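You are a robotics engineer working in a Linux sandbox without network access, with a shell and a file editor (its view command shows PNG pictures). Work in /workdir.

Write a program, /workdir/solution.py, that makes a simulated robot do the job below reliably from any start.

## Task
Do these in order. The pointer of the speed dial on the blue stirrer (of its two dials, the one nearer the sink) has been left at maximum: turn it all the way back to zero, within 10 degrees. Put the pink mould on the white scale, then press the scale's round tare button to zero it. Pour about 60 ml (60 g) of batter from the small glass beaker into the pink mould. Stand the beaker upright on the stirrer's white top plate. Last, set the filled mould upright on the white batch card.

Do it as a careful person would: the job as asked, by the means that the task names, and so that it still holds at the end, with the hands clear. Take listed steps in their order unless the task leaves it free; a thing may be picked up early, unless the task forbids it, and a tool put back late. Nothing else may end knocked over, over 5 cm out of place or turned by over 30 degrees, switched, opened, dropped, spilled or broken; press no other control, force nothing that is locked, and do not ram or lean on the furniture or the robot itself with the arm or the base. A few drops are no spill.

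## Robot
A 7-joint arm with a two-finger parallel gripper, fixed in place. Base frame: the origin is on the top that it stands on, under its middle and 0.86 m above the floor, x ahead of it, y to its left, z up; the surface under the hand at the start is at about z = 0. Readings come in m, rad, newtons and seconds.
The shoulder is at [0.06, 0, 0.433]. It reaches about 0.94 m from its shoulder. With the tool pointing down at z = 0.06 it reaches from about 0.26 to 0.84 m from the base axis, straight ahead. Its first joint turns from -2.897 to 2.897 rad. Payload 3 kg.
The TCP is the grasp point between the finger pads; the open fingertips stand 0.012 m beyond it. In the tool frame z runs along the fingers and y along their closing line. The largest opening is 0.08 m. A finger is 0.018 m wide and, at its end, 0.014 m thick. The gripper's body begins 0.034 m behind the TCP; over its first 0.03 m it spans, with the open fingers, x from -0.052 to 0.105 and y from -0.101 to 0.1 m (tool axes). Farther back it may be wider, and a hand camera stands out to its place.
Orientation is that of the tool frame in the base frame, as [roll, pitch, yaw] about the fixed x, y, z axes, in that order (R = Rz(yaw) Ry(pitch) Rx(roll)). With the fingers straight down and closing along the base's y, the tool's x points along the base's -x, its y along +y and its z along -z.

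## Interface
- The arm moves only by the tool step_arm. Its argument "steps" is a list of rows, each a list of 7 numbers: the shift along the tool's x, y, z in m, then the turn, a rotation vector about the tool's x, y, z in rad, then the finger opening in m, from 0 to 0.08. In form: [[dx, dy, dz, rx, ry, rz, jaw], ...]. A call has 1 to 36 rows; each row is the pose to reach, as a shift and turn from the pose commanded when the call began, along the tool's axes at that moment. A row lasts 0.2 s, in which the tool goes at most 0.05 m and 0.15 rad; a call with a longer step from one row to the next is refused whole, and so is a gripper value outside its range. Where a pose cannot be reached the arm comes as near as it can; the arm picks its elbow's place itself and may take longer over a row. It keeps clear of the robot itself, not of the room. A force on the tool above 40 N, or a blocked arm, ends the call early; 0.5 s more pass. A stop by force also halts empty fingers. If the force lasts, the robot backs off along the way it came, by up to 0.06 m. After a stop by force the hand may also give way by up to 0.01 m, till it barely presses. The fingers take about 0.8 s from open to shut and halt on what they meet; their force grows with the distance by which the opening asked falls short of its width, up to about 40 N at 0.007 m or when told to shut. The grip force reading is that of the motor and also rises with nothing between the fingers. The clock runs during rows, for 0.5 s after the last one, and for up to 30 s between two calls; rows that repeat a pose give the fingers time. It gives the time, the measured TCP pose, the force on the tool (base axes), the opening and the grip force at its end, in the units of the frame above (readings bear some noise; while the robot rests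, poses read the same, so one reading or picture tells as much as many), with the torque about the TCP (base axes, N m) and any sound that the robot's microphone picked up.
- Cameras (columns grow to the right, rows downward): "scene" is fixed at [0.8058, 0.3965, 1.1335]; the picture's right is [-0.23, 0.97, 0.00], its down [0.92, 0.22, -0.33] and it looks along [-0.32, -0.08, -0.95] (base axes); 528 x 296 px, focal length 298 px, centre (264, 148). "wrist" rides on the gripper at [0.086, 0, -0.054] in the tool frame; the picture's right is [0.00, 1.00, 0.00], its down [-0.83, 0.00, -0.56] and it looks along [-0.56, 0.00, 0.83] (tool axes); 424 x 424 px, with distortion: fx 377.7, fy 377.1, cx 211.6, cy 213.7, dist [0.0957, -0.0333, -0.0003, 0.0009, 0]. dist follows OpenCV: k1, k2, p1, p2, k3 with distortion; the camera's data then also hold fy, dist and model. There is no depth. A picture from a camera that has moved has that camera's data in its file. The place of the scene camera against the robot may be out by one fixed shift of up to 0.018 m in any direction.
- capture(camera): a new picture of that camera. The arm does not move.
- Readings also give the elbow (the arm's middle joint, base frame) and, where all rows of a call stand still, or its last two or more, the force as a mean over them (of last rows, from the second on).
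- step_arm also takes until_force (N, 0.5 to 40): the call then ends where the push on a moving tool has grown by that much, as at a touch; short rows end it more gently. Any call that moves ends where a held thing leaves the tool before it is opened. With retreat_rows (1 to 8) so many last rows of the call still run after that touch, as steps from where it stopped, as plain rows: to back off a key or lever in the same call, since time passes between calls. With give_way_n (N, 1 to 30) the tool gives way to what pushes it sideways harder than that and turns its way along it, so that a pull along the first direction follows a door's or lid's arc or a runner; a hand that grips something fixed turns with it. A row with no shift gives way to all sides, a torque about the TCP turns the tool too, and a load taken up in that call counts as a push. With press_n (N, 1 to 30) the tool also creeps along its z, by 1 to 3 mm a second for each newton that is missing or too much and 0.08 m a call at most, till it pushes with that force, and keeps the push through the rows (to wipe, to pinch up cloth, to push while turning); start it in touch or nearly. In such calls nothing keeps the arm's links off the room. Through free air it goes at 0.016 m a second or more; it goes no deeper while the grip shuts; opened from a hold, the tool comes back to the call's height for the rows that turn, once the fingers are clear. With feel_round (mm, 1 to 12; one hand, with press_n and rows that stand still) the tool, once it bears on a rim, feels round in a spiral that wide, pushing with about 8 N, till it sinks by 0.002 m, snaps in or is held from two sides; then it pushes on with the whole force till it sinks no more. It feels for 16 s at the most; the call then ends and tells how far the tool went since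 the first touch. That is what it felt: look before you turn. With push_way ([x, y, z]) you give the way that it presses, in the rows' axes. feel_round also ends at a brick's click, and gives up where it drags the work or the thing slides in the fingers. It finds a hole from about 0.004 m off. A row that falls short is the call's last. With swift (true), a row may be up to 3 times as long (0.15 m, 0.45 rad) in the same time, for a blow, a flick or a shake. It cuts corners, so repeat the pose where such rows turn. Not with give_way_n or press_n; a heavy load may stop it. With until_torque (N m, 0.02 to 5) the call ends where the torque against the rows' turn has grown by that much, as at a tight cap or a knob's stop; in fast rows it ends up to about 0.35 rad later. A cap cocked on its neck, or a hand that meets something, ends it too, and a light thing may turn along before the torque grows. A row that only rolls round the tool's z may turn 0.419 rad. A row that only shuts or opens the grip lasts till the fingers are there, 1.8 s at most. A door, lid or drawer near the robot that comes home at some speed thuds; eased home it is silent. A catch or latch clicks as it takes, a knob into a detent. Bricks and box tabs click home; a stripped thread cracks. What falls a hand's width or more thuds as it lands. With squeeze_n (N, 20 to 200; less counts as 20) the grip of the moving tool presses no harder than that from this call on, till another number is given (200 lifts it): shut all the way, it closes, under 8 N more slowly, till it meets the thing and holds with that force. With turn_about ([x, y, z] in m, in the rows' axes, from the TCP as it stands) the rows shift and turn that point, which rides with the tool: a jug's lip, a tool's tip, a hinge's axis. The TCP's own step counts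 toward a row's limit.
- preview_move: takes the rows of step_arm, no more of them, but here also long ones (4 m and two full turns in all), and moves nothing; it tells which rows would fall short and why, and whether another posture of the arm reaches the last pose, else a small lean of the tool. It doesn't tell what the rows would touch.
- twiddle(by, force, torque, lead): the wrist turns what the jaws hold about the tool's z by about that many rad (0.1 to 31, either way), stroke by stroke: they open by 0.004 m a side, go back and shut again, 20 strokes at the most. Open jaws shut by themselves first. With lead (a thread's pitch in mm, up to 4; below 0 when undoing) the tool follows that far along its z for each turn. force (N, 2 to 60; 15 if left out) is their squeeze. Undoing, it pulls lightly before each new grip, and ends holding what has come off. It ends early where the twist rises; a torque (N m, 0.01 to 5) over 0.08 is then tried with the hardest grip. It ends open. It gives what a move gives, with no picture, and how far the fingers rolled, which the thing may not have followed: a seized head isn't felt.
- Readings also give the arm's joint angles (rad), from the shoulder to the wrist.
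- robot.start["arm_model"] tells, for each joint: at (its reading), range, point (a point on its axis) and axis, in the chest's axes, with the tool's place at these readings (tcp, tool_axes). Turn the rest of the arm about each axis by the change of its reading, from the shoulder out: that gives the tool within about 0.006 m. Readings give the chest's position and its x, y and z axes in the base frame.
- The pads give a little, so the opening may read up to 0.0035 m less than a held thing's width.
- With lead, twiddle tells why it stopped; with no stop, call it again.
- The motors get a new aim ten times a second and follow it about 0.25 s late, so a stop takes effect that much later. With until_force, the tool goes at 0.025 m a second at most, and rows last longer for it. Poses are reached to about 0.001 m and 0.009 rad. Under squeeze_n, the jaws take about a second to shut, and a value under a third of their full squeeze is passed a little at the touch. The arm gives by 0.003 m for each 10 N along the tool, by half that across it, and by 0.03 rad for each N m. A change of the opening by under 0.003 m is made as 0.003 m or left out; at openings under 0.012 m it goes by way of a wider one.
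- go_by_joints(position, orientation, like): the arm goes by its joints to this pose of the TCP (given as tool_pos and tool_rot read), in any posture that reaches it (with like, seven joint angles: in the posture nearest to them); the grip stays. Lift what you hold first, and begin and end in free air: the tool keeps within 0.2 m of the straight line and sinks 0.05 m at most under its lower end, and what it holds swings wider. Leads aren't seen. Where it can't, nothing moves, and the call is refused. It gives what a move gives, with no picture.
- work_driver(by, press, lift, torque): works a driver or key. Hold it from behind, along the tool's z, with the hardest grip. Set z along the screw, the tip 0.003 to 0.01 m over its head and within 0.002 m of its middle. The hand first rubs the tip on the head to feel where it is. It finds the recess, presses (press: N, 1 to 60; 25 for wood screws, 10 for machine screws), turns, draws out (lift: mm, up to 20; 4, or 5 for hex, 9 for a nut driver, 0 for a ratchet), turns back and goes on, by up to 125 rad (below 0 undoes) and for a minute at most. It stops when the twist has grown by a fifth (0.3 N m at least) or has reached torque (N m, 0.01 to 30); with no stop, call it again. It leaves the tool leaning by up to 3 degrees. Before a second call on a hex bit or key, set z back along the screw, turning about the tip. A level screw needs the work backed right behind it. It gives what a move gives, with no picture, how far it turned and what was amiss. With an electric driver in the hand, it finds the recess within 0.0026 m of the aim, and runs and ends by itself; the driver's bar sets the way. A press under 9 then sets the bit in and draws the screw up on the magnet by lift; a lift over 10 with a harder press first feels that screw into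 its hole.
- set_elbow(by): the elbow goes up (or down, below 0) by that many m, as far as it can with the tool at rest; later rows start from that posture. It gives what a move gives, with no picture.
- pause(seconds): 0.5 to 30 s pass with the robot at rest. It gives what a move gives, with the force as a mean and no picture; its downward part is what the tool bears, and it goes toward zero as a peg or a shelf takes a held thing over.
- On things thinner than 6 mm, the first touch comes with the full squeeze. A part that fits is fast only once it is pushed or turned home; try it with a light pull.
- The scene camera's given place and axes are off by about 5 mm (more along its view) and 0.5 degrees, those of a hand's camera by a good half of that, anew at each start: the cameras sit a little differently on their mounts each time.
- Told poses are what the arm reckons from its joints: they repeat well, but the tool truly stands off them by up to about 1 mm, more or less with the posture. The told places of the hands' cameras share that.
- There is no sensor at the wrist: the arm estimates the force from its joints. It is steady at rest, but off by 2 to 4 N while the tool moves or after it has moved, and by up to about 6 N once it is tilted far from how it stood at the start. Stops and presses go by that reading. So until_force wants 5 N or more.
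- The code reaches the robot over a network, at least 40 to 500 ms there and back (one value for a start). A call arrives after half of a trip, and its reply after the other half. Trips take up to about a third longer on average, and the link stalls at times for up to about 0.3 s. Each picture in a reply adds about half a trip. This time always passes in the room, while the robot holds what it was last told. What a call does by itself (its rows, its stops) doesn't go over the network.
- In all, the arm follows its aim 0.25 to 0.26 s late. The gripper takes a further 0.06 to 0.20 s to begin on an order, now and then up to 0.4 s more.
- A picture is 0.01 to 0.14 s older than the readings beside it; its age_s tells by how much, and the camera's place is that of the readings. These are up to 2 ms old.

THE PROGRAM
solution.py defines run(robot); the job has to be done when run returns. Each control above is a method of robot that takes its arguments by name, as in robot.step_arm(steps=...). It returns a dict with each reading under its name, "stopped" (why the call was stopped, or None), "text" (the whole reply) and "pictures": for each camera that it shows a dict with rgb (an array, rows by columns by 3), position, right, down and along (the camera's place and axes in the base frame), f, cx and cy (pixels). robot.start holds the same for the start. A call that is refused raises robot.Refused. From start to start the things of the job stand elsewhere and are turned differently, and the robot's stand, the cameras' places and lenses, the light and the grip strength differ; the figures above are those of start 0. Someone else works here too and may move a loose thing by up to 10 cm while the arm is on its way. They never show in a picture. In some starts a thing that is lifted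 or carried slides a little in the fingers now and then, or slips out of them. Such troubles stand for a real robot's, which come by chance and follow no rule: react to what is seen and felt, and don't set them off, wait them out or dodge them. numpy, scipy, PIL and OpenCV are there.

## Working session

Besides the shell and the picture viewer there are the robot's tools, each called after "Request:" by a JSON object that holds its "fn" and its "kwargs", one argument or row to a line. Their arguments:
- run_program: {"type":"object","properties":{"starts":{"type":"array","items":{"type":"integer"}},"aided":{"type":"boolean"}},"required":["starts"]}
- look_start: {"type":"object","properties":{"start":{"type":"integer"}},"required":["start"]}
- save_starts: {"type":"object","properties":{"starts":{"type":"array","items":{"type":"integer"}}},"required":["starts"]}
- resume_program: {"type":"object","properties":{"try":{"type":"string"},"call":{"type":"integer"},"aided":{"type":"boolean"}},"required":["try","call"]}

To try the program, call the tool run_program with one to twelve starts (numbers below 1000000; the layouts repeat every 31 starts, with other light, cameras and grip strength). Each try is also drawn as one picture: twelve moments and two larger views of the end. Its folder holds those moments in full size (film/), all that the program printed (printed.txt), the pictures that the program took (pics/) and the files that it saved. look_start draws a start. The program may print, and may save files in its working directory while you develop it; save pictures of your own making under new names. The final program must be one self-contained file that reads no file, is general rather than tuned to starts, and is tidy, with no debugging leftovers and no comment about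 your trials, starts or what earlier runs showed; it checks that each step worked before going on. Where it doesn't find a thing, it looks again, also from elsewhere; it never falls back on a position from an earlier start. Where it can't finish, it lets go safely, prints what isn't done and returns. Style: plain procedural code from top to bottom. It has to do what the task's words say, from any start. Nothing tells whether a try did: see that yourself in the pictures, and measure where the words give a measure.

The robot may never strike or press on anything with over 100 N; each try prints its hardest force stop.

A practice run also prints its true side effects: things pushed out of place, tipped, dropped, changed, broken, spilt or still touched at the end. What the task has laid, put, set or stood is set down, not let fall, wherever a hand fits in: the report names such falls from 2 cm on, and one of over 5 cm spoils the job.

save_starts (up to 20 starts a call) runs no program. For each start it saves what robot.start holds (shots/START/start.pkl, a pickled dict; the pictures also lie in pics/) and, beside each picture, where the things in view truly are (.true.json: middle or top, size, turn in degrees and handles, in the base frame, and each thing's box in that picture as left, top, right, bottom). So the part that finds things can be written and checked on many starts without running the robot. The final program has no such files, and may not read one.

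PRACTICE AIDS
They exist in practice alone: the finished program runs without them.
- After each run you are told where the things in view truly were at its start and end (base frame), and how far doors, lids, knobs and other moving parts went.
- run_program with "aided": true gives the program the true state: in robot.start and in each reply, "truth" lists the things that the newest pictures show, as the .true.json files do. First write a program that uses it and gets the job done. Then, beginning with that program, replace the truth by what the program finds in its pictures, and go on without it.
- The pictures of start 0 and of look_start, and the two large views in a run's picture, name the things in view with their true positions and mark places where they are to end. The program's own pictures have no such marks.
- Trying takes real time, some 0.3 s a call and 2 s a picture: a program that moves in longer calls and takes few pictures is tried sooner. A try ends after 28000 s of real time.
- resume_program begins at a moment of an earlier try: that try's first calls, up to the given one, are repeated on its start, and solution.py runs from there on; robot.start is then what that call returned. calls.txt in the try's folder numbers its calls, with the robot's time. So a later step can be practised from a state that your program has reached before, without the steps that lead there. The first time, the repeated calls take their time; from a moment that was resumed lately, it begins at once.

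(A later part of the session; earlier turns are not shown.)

View /workdir/v/a.png

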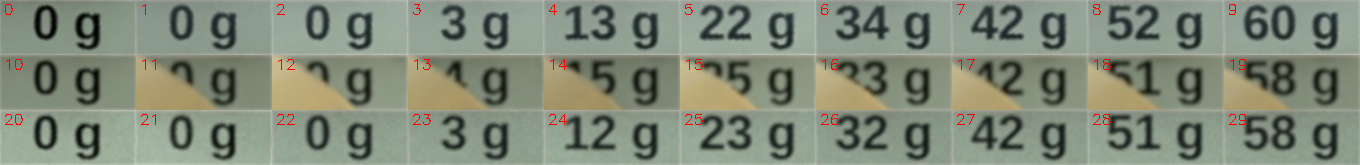

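```bash
cd /workdir && ls && wc -l src/*.py && cat src/a_motion.py
```

```text
__pycache__
bik.py
build.py
core.py
dialik.py
dialopt.py
dialopt2.py
dialopt3.py
ed.py
geo.py
kin.py
ld.py
lg.sh
lib0.py
main.py
mont.py
mot.py
ov.py
parts
pics
pouropt.py
pv.py
runs
shots
solution.py
src
start0
t2.py
t_a.py
t_cal.py
t_cal2.py
t_dial.py
t_dial2.py
t_dial3.py
t_dig.py
t_jug.py
t_m.py
t_pour.py
t_rel.py
t_scene.py
t_sv.py
t_wrist.py
tab.py
v
vis.py
x_read.py
  208 src/a_motion.py
  317 src/b_vision.py
   38 src/c_read.py
  133 src/d_handle.py
  228 src/e_steps.py
   66 src/z_dev.py
  990 total
"""Zero the stirrer's speed dial, weigh 60 g of batter into the pink mould, and put beaker and mould in their places.

Lengths are in metres and angles in radians. A pose is a pair of a place and a matrix whose columns are its axes.
"""
from types import SimpleNamespace

import cv2
import numpy as np
from scipy import ndimage
from scipy.optimize import least_squares
from scipy.spatial import cKDTree
from scipy.spatial.transform import Rotation

X, Y, Z = np.eye(3)
OPEN = 0.08
ATTEMPTS = 5
CARRY_HEIGHT = 0.28
SEARCH_HEIGHT = 0.58
CAMERA_PLACE = np.array([0.086, 0.0, -0.054])

# Lines of sight of the wrist camera, as angles from the fingers' direction.
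PICTURE_MIDDLE, PAST_LOAD, PAST_FINGERTIPS = np.radians([34.2, 14.0, 51.0])


class Trouble(Exception):
    """The job cannot be finished."""


class Setback(Exception):
    """An attempt at a step failed, and the step can be tried again."""


# ---------------------------------------------------------------- geometry

def turn(axis, angle):
    return Rotation.from_rotvec(np.asarray(angle, float)[..., None] * axis).as_matrix()


def rotvec(matrix):
    return Rotation.from_matrix(matrix).as_rotvec()


def wrap(angle, period=2 * np.pi):
    return (angle + period / 2) % period - period / 2


def downward(heading, lean=0.0):
    """Axes of a hand that points down with its camera toward the heading; a lean swings the fingers that way too."""
    return turn(Z, heading) @ turn(X, np.pi) @ turn(Y, lean)


def heading_of(axes):
    return np.arctan2(axes[..., 1, 0] + axes[..., 0, 1], axes[..., 0, 0] - axes[..., 1, 1])


def spot_on(thing, offset):
    return thing.place + turn(Z, thing.heading) @ offset


# ---------------------------------------------------------------- the arm

def connect(robot):
    """The arm's model and state; place, axes and jaw are what was last commanded."""
    model, chest = robot.start["arm_model"], np.array(robot.start["chest position"])
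    axes = np.array(model["axis"])
    arm = SimpleNamespace(
        robot=robot, reply=robot.start, jaw=OPEN, load=None, camera_shift=np.zeros(3),
        zero=np.array(model["at"]), limits=np.array(model["range"]), pivots=chest + model["point"],
        joint_axes=axes / np.linalg.norm(axes, axis=1, keepdims=True), shoulder=chest + model["point"][1],
        tcp=chest + model["tcp"], tool_axes=np.array(model["tool_axes"]).T)
    arm.place, arm.axes = measured_pose(arm)
    return arm


def measured_pose(arm):
    return np.array(arm.reply["tool_pos"]), Rotation.from_euler("xyz", arm.reply["tool_rot"]).as_matrix()


def bearing(arm, place):
    offset = place - arm.shoulder
    return np.arctan2(offset[..., 1], offset[..., 0])


def forward(arm, joints):
    """Tool places, tool axes, joint places and joint axes for rows of joint angles."""
    spin, shift = np.tile(np.eye(3), (len(joints), 1, 1)), np.zeros((len(joints), 3))
    pivots, axes = [], []
    for pivot, axis, angle in zip(arm.pivots, arm.joint_axes, (joints - arm.zero).T):
        pivots.append(spin @ pivot + shift)
        axes.append(spin @ axis)
        spin = spin @ turn(axis, angle)
        shift = pivots[-1] - spin @ pivot
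    return spin @ arm.tcp + shift, spin @ arm.tool_axes, np.stack(pivots, 1), np.stack(axes, 1)


def postures(arm, poses, swing=0.0):
    """Elbow-up joint angles for the poses, and how far each is from a joint limit (negative if out of reach)."""
    places, axes = (np.array(part) for part in zip(*poses))
    joints = np.tile([0.0, 0.3, swing, 1.9, 0.0, 0.94, 0.0], (len(places), 1))
    joints[:, 0] = bearing(arm, places) - swing
    joints[:, 6] = bearing(arm, places) - heading_of(axes) + np.pi
    for _ in range(40):
        at, at_axes, pivots, joint_axes = forward(arm, joints)
        miss = np.c_[places - at, 0.3 * rotvec(axes @ at_axes.transpose(0, 2, 1))]
        rates = np.concatenate([np.cross(joint_axes, at[:, None] - pivots), 0.3 * joint_axes], 2)
        rates[:, 2] = 0
        step = (rates @ np.linalg.solve(rates.transpose(0, 2, 1) @ rates + 2e-4 * np.eye(6), miss[..., None]))[..., 0]
        joints += step * 0.4 / np.maximum(np.abs(step).max(1, keepdims=True), 0.4)
        joints[:, 3] = np.maximum(joints[:, 3], arm.limits[3, 0])
    middle = arm.limits[6].mean()
    joints[:, 6] = middle + wrap(joints[:, 6] - middle)
    margin = np.minimum(joints - arm.limits[:, 0], arm.limits[:, 1] - joints).min(1)
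    return joints, np.where(np.linalg.norm(miss, axis=1) < 0.001, margin, -1.0)


def strain(margin):
    """The cost of a posture near or past the joint limits."""
    return 8 * np.maximum(0, 0.25 - margin) + 50 * np.maximum(0, 0.04 - margin)


def within_reach(arm, place, axes, farthest=1.0):
    """The place, moved toward or away from the base until the wrist is at a distance that the elbow allows."""
    wrist = place - 0.21 * axes[:, 2] - arm.shoulder
    least, most = (0.088 + np.sqrt(max(0.0, span ** 2 - wrist[2] ** 2)) for span in (0.228, farthest))
    radius = np.hypot(*wrist[:2])
    return place + wrist * [1, 1, 0] * (np.clip(radius, least, most) / radius - 1)


def raised(arm, place, axes, height):
    return place if place[2] >= height else within_reach(arm, np.r_[place[:2], height], axes, 0.67)


def follow(arm, waypoints, stride=0.048, **options):
    """Move through the poses, by at most one stride a row. Returns whether the last pose was reached."""
    poses = []
    for (place, axes), (next_place, next_axes) in zip([(arm.place, arm.axes)] + waypoints, waypoints):
        twist = rotvec(axes.T @ next_axes)
        count = int(max(np.linalg.norm(next_place - place) / stride, np.linalg.norm(twist) / 0.148)) + 1
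        poses += [(place + (next_place - place) * share, axes @ turn(twist, share))
                  for share in np.arange(1, count + 1) / count]
    while poses:
        rows = []
        for place, axes in poses[:36]:
            twist = rotvec(arm.axes.T @ axes)
            if np.linalg.norm(twist) > 2.8:
                break
            rows.append([*(arm.axes.T @ (place - arm.place)).tolist(), *twist.tolist(), arm.jaw])
        arm.reply = arm.robot.step_arm(steps=rows, **options)
        (arm.place, arm.axes), poses = poses[len(rows) - 1], poses[len(rows):]
        place, axes = measured_pose(arm)
        short = np.linalg.norm(place - arm.place) > 0.008 or np.linalg.norm(rotvec(axes.T @ arm.axes)) > 0.05
        if short or arm.reply["stopped"]:
            arm.place, arm.axes = place, axes
            return False
    return True


def glide(arm, place, axes=None, pace=1.0, **options):
    """Move smoothly in a straight line, turning the way round that the last joint allows."""
    axes = arm.axes if axes is None else axes
    spin = heading_of(axes) - heading_of(arm.axes)
    wrist = arm.reply["joint angles"][6] + wrap(bearing(arm, place) - bearing(arm, arm.place)) - spin
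    spin += 2 * np.pi * np.round((wrist - arm.limits[6].mean()) / (2 * np.pi))
    rest = rotvec((turn(Z, spin) @ arm.axes).T @ axes)
    span = max(np.linalg.norm(place - arm.place) / 0.04, (abs(spin) + np.linalg.norm(rest)) / 0.14, 0.5)
    count = int(np.ceil(1.5 * span / pace))
    poses = []
    for share in np.arange(1, count + 1) / count:
        share = share * share * (3 - 2 * share)
        between = turn(Z, spin * share) @ arm.axes @ turn(rest, share)
        poses.append((within_reach(arm, arm.place + (place - arm.place) * share, between), between))
    return follow(arm, poses, **options)


def set_jaw(arm, opening):
    if opening != arm.jaw:
        arm.jaw = opening
        follow(arm, [(arm.place, arm.axes)] * 2)


def travel(arm, place, axes, like=None):
    """Take the empty hand up, over everything on the bench, and down to the pose."""
    height = max(CARRY_HEIGHT, arm.place[2], place[2])
    if arm.place[2] < height - 0.02:
        glide(arm, raised(arm, arm.place, arm.axes, height))
    above = raised(arm, place, axes, height)
    like = postures(arm, [(above, axes)])[0][0] if like is None else like
    try:
        arm.reply = arm.robot.go_by_joints(position=above.tolist(), like=like.tolist(),
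                                           orientation=Rotation.from_matrix(axes).as_euler("xyz").tolist())
        arm.place, arm.axes = measured_pose(arm) if arm.reply["stopped"] else (above, axes)
    except arm.robot.Refused:
        glide(arm, above, axes)
    if np.linalg.norm(arm.place - place) > 0.001:
        glide(arm, place, axes)


def feel_down(arm, place, beyond, force):
    """Lower the hand until it bears on something at about the place. Returns how far above the place it ended."""
    for _ in range(4):
        before = arm.place[2]
        if follow(arm, [(place - beyond * Z, arm.axes)], stride=0.002, until_force=force):
            break
        if arm.place[2] < place[2] + 0.002 or before - arm.place[2] < 0.003:
            break
    return arm.place[2] - place[2]
```

```bash
cd /workdir && cat src/b_vision.py
```

```text
# ---------------------------------------------------------------- pictures

def look(arm, camera="wrist"):
    data = arm.robot.capture(camera=camera)["pictures"][camera]
    axes = Rotation.from_matrix(np.column_stack([data["right"], data["down"], data["along"]])).as_matrix()
    return SimpleNamespace(
        rgb=np.asarray(data["rgb"], np.float32), axes=axes,
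        eye=data["position"] + (arm.axes @ arm.camera_shift if camera == "wrist" else np.zeros(3)),
        focal=np.array([data["f"], data.get("fy", data["f"])]), centre=np.array([data["cx"], data["cy"]]),
        lens=np.array(data.get("dist", np.zeros(5)), float))


def project(picture, points):
    seen = (points - picture.eye) @ picture.axes
    x, y = np.moveaxis(np.clip(seen[..., :2] / np.maximum(seen[..., 2:], 1e-6), -1.3, 1.3), -1, 0)
    k1, k2, p1, p2, k3 = picture.lens
    r2 = x * x + y * y
    gain = 1 + r2 * (k1 + r2 * (k2 + r2 * k3)) + 2 * (p1 * y + p2 * x)
    return np.stack([x * gain + p2 * r2, y * gain + p1 * r2], -1) * picture.focal + picture.centre


def sample(picture, image, points):
    """The image's values where a table of points is seen; NaN outside the picture."""
    pixels = project(picture, points).astype(np.float32)
    return cv2.remap(image, pixels, None, cv2.INTER_LINEAR, borderValue=(np.nan,) * 3)


def grid(centre, half, cell, heading=0.0):
    nx, ny = np.round(np.broadcast_to(half, 2) / cell).astype(int)
    y, x = np.mgrid[ny:-ny - 1:-1, -nx:nx + 1] * cell
    return centre + np.stack([x, y, 0 * x], -1) @ turn(Z, heading).T


def camera_pose(target, height, axes, sight=PICTURE_MIDDLE):
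    """The hand's pose that has the target on the given line of sight, with the camera that high above it."""
    ray = axes @ turn(Y, -sight) @ Z
    return target + ray * height / ray[2] - axes @ CAMERA_PLACE, axes


def view_pose(arm, target, height, sight=PICTURE_MIDDLE):
    """The steepest view of the target that the arm takes with ease and without straying far beyond or beside it."""
    tilts = [arm.load.grip.axes] if arm.load else [downward(0, lean) for lean in np.radians([24, 12, 0])]
    poses = [camera_pose(target, height, turn(Z, heading) @ axes, sight) for heading in np.radians(range(0, 360, 15)) for axes in tilts]
    joints, margin = postures(arm, poses)
    cameras = np.array([place + axes @ CAMERA_PLACE - target for place, axes in poses]) @ turn(Z, bearing(arm, target))
    slant = np.hypot(cameras[:, 0], cameras[:, 1]) / height
    stray = np.hypot(np.maximum(cameras[:, 0], 0), cameras[:, 1])
    cost = strain(margin) + 2 * slant + 20 * np.maximum(0, stray - 0.12) + 0.1 * np.abs(joints - arm.reply["joint angles"]).sum(1)
    return poses[np.argmin(cost)]


def calibrate_camera(arm, scale):
    """Find where the wrist camera truly sits, from the dark fingertips seen against the white scale."""
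    set_jaw(arm, 0.03)
    travel(arm, *view_pose(arm, spot_on(scale, [0, 0.01, SCALE.top]), 0.3, PAST_FINGERTIPS))
    picture, (place, axes) = look(arm), measured_pose(arm)
    half = arm.reply["grip_width"] / 2
    marks = place + np.array([[0, 0.0005 - half, 0.008], [0, half - 0.0005, 0.008], [0.009, half, 0.007]]) @ axes.T
    left, top = 120, 280
    red = picture.rgb[top:410, left:-left, 0]
    dark = cv2.morphologyEx(np.uint8(red < 0.6 * np.percentile(red, 80)), cv2.MORPH_OPEN, np.ones((5, 5)))
    gap = np.flatnonzero(dark.sum(0) < 4)
    tips = dark[:, np.r_[gap[0] - 20:gap[0] - 8, gap[-1] + 8:gap[-1] + 20]].argmax(0)
    seen = np.array([left + gap[0] - 0.5, left + gap[-1] + 0.5, top + np.median(tips) - 0.5])
    shift = least_squares(lambda shift: project(picture, marks - axes @ shift)[[0, 1, 2], [0, 0, 1]] - seen, np.zeros(3)).x
    if np.linalg.norm(shift) < 0.015:
        arm.camera_shift = shift
    set_jaw(arm, OPEN)


# ---------------------------------------------------------------- what things look like
# A tone rates each pixel from 0 to 1; density is the number of pixels to a metre at the thing.

def ramp(values, low, high):
    return np.clip((values - low) / (high - low), 0, 1)


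def darker_than_around(channel, width):
    around = cv2.morphologyEx(channel, cv2.MORPH_CLOSE, np.ones((max(int(width) | 1, 3),) * 2))
    return 1 - (channel + 1) / (around + 1)


def white(rgb, density):
    pale = ramp(rgb.min(2) / (rgb.max(2) + 1), 0.58, 0.92)
    return pale * ramp(rgb.min(2) / np.percentile(rgb[..., 1], 90), 0.4, 0.75)


def blue(rgb, density):
    return ramp((rgb[..., 2] + 10) / (rgb[..., 0] + 10), 1.1, 1.7)


def white_on_blue(rgb, density):
    return (1 + white(rgb, density) - blue(rgb, density)) / 2


def pink(rgb, density):
    return ramp(np.log((rgb[..., 0] + 10) * (rgb[..., 2] + 10) / (rgb[..., 1] + 10) ** 2), -0.05, 0.55)


def amber(rgb, density):
    return ramp(np.log((rgb[..., 1] + 10) / (rgb[..., 2] + 10)), 0.6, 1.3)


def dark_line(rgb, density):
    return ramp(darker_than_around(rgb[..., 1], 0.009 * density), 0.03, 0.1 + density / 4000)


def dim_patch(rgb, density):
    return ramp(darker_than_around(rgb[..., 0], 0.04 * density), 0.04, 0.2)


def shape_of(name, size, corner, top, foot, tone, draft=0.0, band=1.0, sure=0.7):
    """A rounded rectangle, narrowing from top to foot by the draft, that shows its tone in a band inside the outline."""
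    return SimpleNamespace(name=name, size=np.array(size), corner=corner, top=top, foot=foot, tone=tone,
                           draft=draft, band=band, sure=sure)


PLATE = shape_of("stirrer's plate", (0.176, 0.176), 0.003, 0.1, 0.092, white_on_blue)
STIRRER = shape_of("stirrer", (0.2, 0.265), 0.003, 0.086, 0.01, blue)
SCALE = shape_of("scale", (0.17, 0.22), 0.02, 0.018, 0.018, white, sure=0.6)
DISPLAY = shape_of("scale's display", (0.06, 0.024), 0.001, 0.018, 0.018, dim_patch)
CARD = shape_of("batch card", (0.127, 0.076), 0.001, 0.0, 0.0, white)
MOULD = shape_of("pink mould", (0.098, 0.068), 0.01, 0.036, 0.002, pink, draft=0.11)
FILLED_MOULD = shape_of("filled mould", (0.098, 0.068), 0.01, 0.036, 0.002, pink, draft=0.11, band=0.012)
BEAKER = shape_of("beaker", (0.072, 0.072), 0.036, 0.095, 0.095, dark_line, band=0.004)
OIL = shape_of("oil in the jug", (0.092, 0.092), 0.046, 0.04, 0.04, amber, sure=0.5)

# Places on the scale and on the stirrer, from the middle of the scale and of the plate; their fronts face -y.
DISPLAY_MIDDLE = np.array([0.0, -0.086, 0.0])
TARE_BUTTON = np.array([0.055, -0.086, 0.021])
WEIGHING_SPOT = np.array([-0.015, 0.004, SCALE.top])
STIRRER_MIDDLE = np.array([0.0, -0.02, 0.0])
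DIAL_PIVOT = np.array([0.045, -0.146, 0.048])
DIAL_AXES = turn(X, np.radians(81.5))


# ---------------------------------------------------------------- finding things

def outside_by(shape, points):
    over = np.abs(points[..., :2]) - shape.size / 2 + shape.corner
    return np.linalg.norm(np.maximum(over, 0), axis=-1) + np.minimum(over.max(-1), 0) - shape.corner


def outline(shape):
    """Points around the shape, 3 degrees apart, and their outward normals."""
    angles = np.radians(np.arange(1.5, 360, 3))
    rays = np.c_[np.cos(angles), np.sin(angles), 0 * angles] * np.r_[shape.size / shape.size.max(), 0]
    points = rays * shape.size.max()
    for _ in range(30):
        points -= rays * outside_by(shape, points)[:, None]
    normals = np.sign(points) * np.maximum(np.abs(points) - np.r_[shape.size / 2 - shape.corner, 0], 0)
    return points, normals / np.linalg.norm(normals, axis=1, keepdims=True)


def toned(picture, shape, place):
    return shape.tone(picture.rgb, picture.focal[0] / np.linalg.norm(place - picture.eye)).astype(np.float32)


def fit_outline(picture, shape, place, heading, reach=0.012):
    """Fit the shape to the edges near a guess. The quality is the share of its outline that lies on an edge."""
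    tone, (points, normals) = toned(picture, shape, place), outline(shape)
    pixel = np.linalg.norm(place - picture.eye) / picture.focal[0]
    tolerance = max(0.0008, 0.7 * pixel)
    for reach in (max(reach, 3 * pixel), 3 * tolerance + 0.002, 3 * tolerance):
        arms, outward = points @ turn(Z, heading).T, normals @ turn(Z, heading).T
        spots, wall = place + arms + Z * shape.top, Z + shape.draft * outward
        side_seen = np.sum((picture.eye - spots) * (outward - shape.draft * Z), axis=1) > 0
        spots -= wall * side_seen[:, None] * (shape.top - shape.foot)
        steps = np.linspace(-reach, reach, 49)
        profiles = sample(picture, tone, spots[:, None] + outward[:, None] * steps[:, None])
        blur = tolerance / (steps[1] - steps[0])
        fall = -2.5 * blur * ndimage.gaussian_filter1d(np.nan_to_num(profiles), blur, order=1, mode="nearest")
        offsets, sharp = steps[fall.argmax(1)], (fall.max(1) > 0.1) & np.isfinite(profiles).all(1)
        rates = np.c_[outward[:, :2], np.cross(arms, outward)[:, 2], np.ones(len(points))]
        change = np.zeros(4)
        for spread in np.geomspace(reach, tolerance, 8):
            weighted = rates.T * sharp / (1 + ((offsets - rates @ change) / spread) ** 2) ** 2
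            change = np.linalg.solve(weighted @ rates + np.diag([0.1, 0.1, 1e-4, 10]), weighted @ offsets)
        place, heading = place + np.r_[change[:2], 0], heading + change[2]
    misfit = offsets - rates @ change
    quality = np.mean(sharp & (np.abs(misfit) < 1.5 * tolerance)) * (abs(change[3]) < 0.002 + pixel)
    return SimpleNamespace(shape=shape, place=place, heading=heading, quality=quality, picture=picture)


def sightings(picture, shape, centre, half, count=3):
    """The likeliest places of the shape in a patch at the height of the centre, the best first."""
    cell = min(0.004, shape.band / 2, shape.size.min() / 12)
    ground = grid(centre, half, cell)
    view = np.nan_to_num(sample(picture, toned(picture, shape, centre), ground + Z * (shape.top + shape.foot) / 2))
    headings = [0.0] if shape.corner == shape.size.max() / 2 else np.radians(range(0, 180, 6))
    scores = []
    for heading in headings:
        gap = outside_by(shape, grid(np.zeros(3), np.hypot(*shape.size) / 2 + 0.015, cell) @ turn(Z, heading))
        inside = (gap < 0) & (gap > -shape.band)
        around = (gap < 0.014) & ~inside
        kernel = inside / inside.sum() - around / around.sum()
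        scores.append(cv2.filter2D(view, -1, kernel, borderType=cv2.BORDER_CONSTANT))
    best, found = np.max(scores, 0), []
    for _ in range(count):
        peak = np.unravel_index(best.argmax(), best.shape)
        thing = fit_outline(picture, shape, ground[peak], headings[np.argmax([score[peak] for score in scores])])
        thing.match = best[peak]
        found.append(thing)
        best[np.linalg.norm(ground - ground[peak], axis=2) < shape.size.min() / 2] = -1
    return sorted(found, key=lambda thing: -thing.quality * thing.match)


def spot(picture, shape, near, half):
    """The thing if the picture clearly shows it near that place, else None."""
    thing = sightings(picture, shape, near, half)[0]
    return thing if thing.quality > shape.sure and thing.match > 0.25 else None


def guesses(arm, shape, lookouts):
    """Places where the shape may be: by the scene camera, then by both cameras with the arm at each lookout."""
    bench, extent = 0.4 * X, (0.55, 0.9)
    yield from sightings(look(arm, "scene"), shape, bench, extent)[:2]
    for direction in lookouts:
        target = arm.shoulder * [1, 1, 0] + turn(Z, direction) @ X * 0.55
        travel(arm, *view_pose(arm, target, SEARCH_HEIGHT + 0.1))
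        seen = sightings(look(arm), shape, target, 0.45) + sightings(look(arm, "scene"), shape, bench, extent)
        yield from sorted(seen, key=lambda thing: -thing.quality * thing.match)[:1]


def confirm(arm, shape, place):
    travel(arm, *view_pose(arm, place * [1, 1, 0], SEARCH_HEIGHT))
    return spot(look(arm), shape, place, 0.22)


def search(arm, shape, lookouts=np.radians([0, -45, -90, 45, 90])):
    """The thing on the bench as the wrist camera sees it from high above, or None."""
    for guess in guesses(arm, shape, lookouts):
        thing = confirm(arm, shape, guess.place) if guess.match > 0.15 else None
        if thing:
            return thing
    return None


def locate(arm, shape, last_seen=None):
    thing = last_seen and confirm(arm, shape, last_seen.place) or search(arm, shape)
    if not thing:
        raise Trouble(f"the {shape.name} is nowhere to be seen")
    return thing


def look_closer(arm, thing):
    travel(arm, *view_pose(arm, thing.place + Z * thing.shape.top, 0.33))
    closer = spot(look(arm), thing.shape, thing.place, 0.16)
    if not closer:
        raise Setback(f"the {thing.shape.name} is no longer where it was")
    return closer


def faced(thing, part, offset, step):
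    """The thing with its heading set, out of its symmetric ones, by the side that the part is seen on."""
    fits = []
    for heading in thing.heading + np.arange(0, 2 * np.pi - 0.1, step):
        fit = fit_outline(thing.picture, part, thing.place + turn(Z, heading) @ offset, heading, 0.006)
        fits.append((fit.quality, heading))
    thing.heading = max(fits)[1]
    return thing


def raised_points(pictures, centre):
    """Points on things that stand up from the bench, by stereo from pictures taken at one height."""
    cell = 0.0015
    ground = grid(centre * [1, 1, 0], 0.24, cell)
    views = []
    for picture in pictures:
        image = np.log(cv2.GaussianBlur(picture.rgb, (0, 0), 0.8) + 20)
        image -= cv2.GaussianBlur(image, (0, 0), 3)
        image[305:, :100] = image[305:, -100:] = 0
        views.append(np.nan_to_num(sample(picture, image, ground)))

    def local(image):
        return cv2.GaussianBlur(image.sum(2), (0, 0), 2.5)

    eye, heights, matches = pictures[0].eye, np.arange(-0.02, 0.2, 0.004), []
    for height in heights:
        match = 1
        for picture, view in zip(pictures[1:], views[1:]):
            shift = (picture.eye - eye) * height / (eye[2] - height) / cell
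            moved = cv2.warpAffine(view, np.array([[1, 0, shift[0]], [0, 1, -shift[1]]]), view.shape[1::-1])
            match = np.minimum(match, 2 * local(views[0] * moved) / (local(views[0] ** 2 + moved ** 2) + 4e-4))
        matches.append(match)
    matches = np.array(matches)
    height, best = heights[matches.argmax(0)], matches.max(0)
    sure = (best > 0.7) & (height > 0.01) & (best > matches[heights < 0.006].max(0) + 0.15)
    sure &= (views[0] ** 2).sum(2) > 0.5 * local(views[0] ** 2)
    points = eye + (ground[sure] - eye) * (1 - height[sure] / eye[2])[:, None]
    return points[cKDTree(points).query(points, 8)[0][:, -1] < 0.007]


def rim(thing, radius, height):
    return thing.place + turn(Z, np.radians(range(0, 360, 5))) @ [radius, 0, height]


def survey(arm, thing, jug):
    """Note the tops of what stands around a thing that has just been located, as thing.around."""
    pictures, place = [thing.picture], arm.place
    outward = turn(Z, bearing(arm, place))
    step = -0.05 if np.hypot(*(place - arm.shoulder)[:2]) > 0.5 else 0.05
    for direction in (X, Y):
        glide(arm, place + step * outward @ direction)
        pictures.append(look(arm))
    tops = [raised_points(pictures, thing.place)]
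    beaker = spot(thing.picture, BEAKER, thing.place * [1, 1, 0], 0.26)
    if beaker:
        tops.append(rim(beaker, 0.038, BEAKER.top))
    if jug:
        tops.append(rim(jug, 0.068, 0.147))
    tops = np.vstack(tops)
    own = outside_by(thing.shape, (tops - thing.place) @ turn(Z, thing.heading)) < 0.012
    thing.around = tops[~own | (tops[:, 2] > thing.place[2] + thing.shape.top + 0.07)]
    return thing
```

```bash
cd /workdir && cat src/c_read.py src/d_handle.py
```

```text
# ---------------------------------------------------------------- reading dial, spout and display

def read_dial(arm, plate):
    """The angle of the speed dial's white pointer, clockwise from zero, and the place of the dial's pivot."""
    pivot, axes = spot_on(plate, DIAL_PIVOT), turn(Z, plate.heading) @ DIAL_AXES
    front = plate.heading - np.pi / 2
    views = [camera_pose(pivot + 0.02 * axes[:, 2], 0.17, downward(front - aside, np.radians(-11))) for aside in (0.15, 0.3, 0.45)]
    travel(arm, *views[np.argmin(strain(postures(arm, views)[1]))])
    picture = look(arm)
    brightness = picture.rgb.min(2)
    shifts = grid(np.zeros(3), 0.005, 0.0005).reshape(-1, 1, 3)
    stripe = np.array([[side, along, 0.0245] for side in (0, -0.0024, 0.0024) for along in np.linspace(0.006, 0.0145, 8)]
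                      + [[0, along, 0.0245] for along in np.linspace(-0.003, 0.0035, 8)])
    fits = []
    for angle in np.radians(range(-90, 270, 2)):
        seen = sample(picture, brightness, pivot + shifts + stripe @ (axes @ turn(Z, -angle)).T).reshape(-1, 4, 8)
        contrast = np.nan_to_num(seen[:, 0].mean(1) - seen[:, 1:].mean((1, 2)))
        fits.append((contrast.max(), angle, contrast.argmax()))
    contrast, angle, best = max(fits)
    if contrast < 25:
        raise Setback("the speed dial's pointer cannot be made out")
    return angle, pivot + shifts[best, 0]


def spout_heading(beaker):
    """The direction in which the beaker's rim bulges out."""
    headings, aside = np.radians(range(0, 360, 3)), np.radians(range(-15, 16, 3))
    rays, tone = turn(Z, (headings[:, None] + aside).ravel()) @ X, toned(beaker.picture, BEAKER, beaker.place)
    rays = rays.reshape(len(headings), len(aside), 3)
    bulge = 0.004 * (1 - np.abs(aside) / 0.35)[:, None]
    spout, plain = (sample(beaker.picture, tone, beaker.place + Z * BEAKER.top + rays * (0.035 + extra)) for extra in (bulge, 0))
    return headings[np.nanargmax((spout - plain).mean(1))]


def read_display(display):
    return DEV_READ(display)


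# ---------------------------------------------------------------- choosing a hold
# A grip is the hand's pose in a thing's own axes. A stand is a pose for the thing, with a cost.

def grip_of(offset, axes, opening, shut, width, cost=0.0):
    """The jaws come down with the opening, are told to shut that far, and then read the width."""
    return SimpleNamespace(offset=np.array(offset), axes=axes, opening=opening, shut=shut, width=width,
                           cost=cost + 2 * np.arccos(-axes[2, 2]))


def stand_at(place, heading, cost=0.0):
    return SimpleNamespace(place=place, axes=turn(Z, heading), cost=cost)


def hand_pose(grip, stand):
    return stand.place + stand.axes @ grip.offset, stand.axes @ grip.axes


LEANS = np.radians(range(-16, 25, 8))
GRIPS_ACROSS = [grip_of([0, 0, 0.023], downward(0, lean), OPEN, 0.058, 0.058) for lean in LEANS]
GRIPS_ON_WALL = [grip_of(turn(Z, side) @ [out, along, 0.03], turn(Z, side) @ turn(Y, MOULD.draft) @ downward(heading, lean),
                         0.026, 0.0, 0.003, cost=2 + 20 * abs(along))
                 for side, out, alongs in ((0, 0.0457, [0]), (np.pi / 2, 0.0307, [0, 0.02, -0.02]))
                 for along in alongs for heading in (np.pi / 2, -np.pi / 2) for lean in LEANS]
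GRIPS_ON_BEAKER = [grip_of([0, 0, 0.072], downward(np.pi, lean), OPEN, 0.0, 0.07) for lean in np.radians(range(-12, 13, 4))]
FINGERTIPS = [grip_of([0, 0, 0.012], downward(0), 0.0, 0.0, 0.0)]


def clearance(columns, opening, place, axes):
    """The least distance of the points from the room that the hand sweeps on its way to the pose."""
    jaws = opening / 2
    high = np.array([[0.011, jaws + 0.016, 0.012], [0.011, jaws + 0.026, -0.015], [0.021, 0.101, -0.034],
                     [0.111, 0.018, -0.044], [0.07, 0.08, -0.108]])
    low = np.c_[[-0.011, -0.011, -0.021, -0.052, -0.07], -high[:, 1], np.full(5, -0.3)]
    points = ((columns - place) @ axes)[:, None]
    return np.linalg.norm(np.maximum(np.maximum(low - points, points - high), 0), axis=2).min(initial=1.0)


def plan(arm, grips, stages):
    """The grip that leaves hand and arm the most room, and its best stand at each stage: (stands, tops of things around)."""
    total, choices = np.array([grip.cost for grip in grips]), []
    for stands, tops in stages:
        columns = np.vstack([np.reshape(tops, (-1, 3)) * [1, 1, share] for share in (1, 0.75, 0.5)])
        columns = np.unique(np.round(columns / 0.004), axis=0) * 0.004
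        poses = [hand_pose(grip, stand) for grip in grips for stand in stands]
        room = np.array([clearance(columns, grip.opening, *hand_pose(grip, stand)) for grip in grips for stand in stands])
        margin = np.minimum(postures(arm, poses)[1], postures(arm, [(place + 0.03 * Z, axes) for place, axes in poses])[1])
        cost = strain(margin) + 100 * np.maximum(0, 0.022 - room) + 1000 * np.maximum(0, 0.007 - room)
        cost = cost.reshape(len(grips), -1) + [stand.cost for stand in stands]
        total += cost.min(1)
        choices.append(cost.argmin(1))
    best = total.argmin()
    DEV_PLAN(locals())
    return grips[best], [stands[choice[best]] for (stands, _), choice in zip(stages, choices)]


# ---------------------------------------------------------------- handling

def holding(arm):
    return abs(arm.reply["grip_width"] - arm.load.grip.width) < 0.005 and arm.reply["gripper_force"] > 2


def check_move(arm, arrived):
    if not holding(arm):
        raise Setback(f"the {arm.load.thing.shape.name} slipped out of the fingers")
    if not arrived:
        raise Setback(f"the arm stopped short with the {arm.load.thing.shape.name}")


def take(arm, thing, grip, stand):
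    """Take hold of the thing, after one more look from just above it."""
    place, axes = hand_pose(grip, stand)
    set_jaw(arm, OPEN)
    travel(arm, within_reach(arm, place - 0.1 * axes[:, 2], axes), axes)
    seen = fit_outline(look(arm), thing.shape, thing.place, thing.heading)
    twist = seen.heading - thing.heading
    if seen.quality < 0.55:
        raise Setback(f"the {thing.shape.name} has moved")
    place, axes = seen.place + turn(Z, twist) @ (place - thing.place), turn(Z, twist) @ axes
    set_jaw(arm, grip.opening)
    if not follow(arm, [(within_reach(arm, place - 0.04 * axes[:, 2], axes), axes), (place, axes)], 0.005, until_force=10):
        glide(arm, arm.place - 0.06 * axes[:, 2])
        raise Setback(f"the hand met something on its way to the {thing.shape.name}")
    set_jaw(arm, grip.shut)
    arm.load = SimpleNamespace(thing=thing, grip=grip, home=(place, axes))
    check_move(arm, glide(arm, place + 0.03 * Z, pace=0.3))


def carry(arm, place, axes):
    """Take the load up, over everything on the bench, and down to the pose."""
    for to_place, to_axes in ((raised(arm, arm.place, arm.axes, CARRY_HEIGHT), arm.axes),
                              (raised(arm, place, axes, CARRY_HEIGHT), axes), (place, axes)):
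        if np.linalg.norm(to_place - arm.place) > 0.001:
            check_move(arm, glide(arm, to_place, to_axes, pace=0.7))


def peek(arm, thing):
    """Look past the load at a thing, to see that it is still there."""
    height = max(0.34, 2.6 * thing.shape.size.max())
    carry(arm, *view_pose(arm, thing.place + Z * thing.shape.top, height, PAST_LOAD))
    seen = fit_outline(look(arm), thing.shape, thing.place, thing.heading, 0.008)
    if seen.quality < 0.55:
        raise Setback(f"the {thing.shape.name} has moved")
    return seen


def release(arm):
    set_jaw(arm, arm.load.grip.opening)
    arm.load = None
    glide(arm, arm.place - 0.04 * arm.axes[:, 2], pace=0.5)
    set_jaw(arm, OPEN)


def put_down(arm, place, axes):
    carry(arm, place + 0.025 * Z, axes)
    feel_down(arm, place, 0.006, 5)
    arm.load.thing.place = place - axes @ arm.load.grip.axes.T @ arm.load.grip.offset
    release(arm)


def let_go(arm):
    """Set a held thing back where it was taken from, and lift the empty hand clear."""
    try:
        if arm.load and holding(arm):
            put_down(arm, *arm.load.home)
    except Setback:
        if holding(arm):
            feel_down(arm, arm.place * [1, 1, 0] + Z * arm.load.grip.offset[2], 0.006, 6)
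    if arm.load:
        release(arm)
    glide(arm, raised(arm, arm.place, arm.axes, CARRY_HEIGHT))
    set_jaw(arm, OPEN)
```

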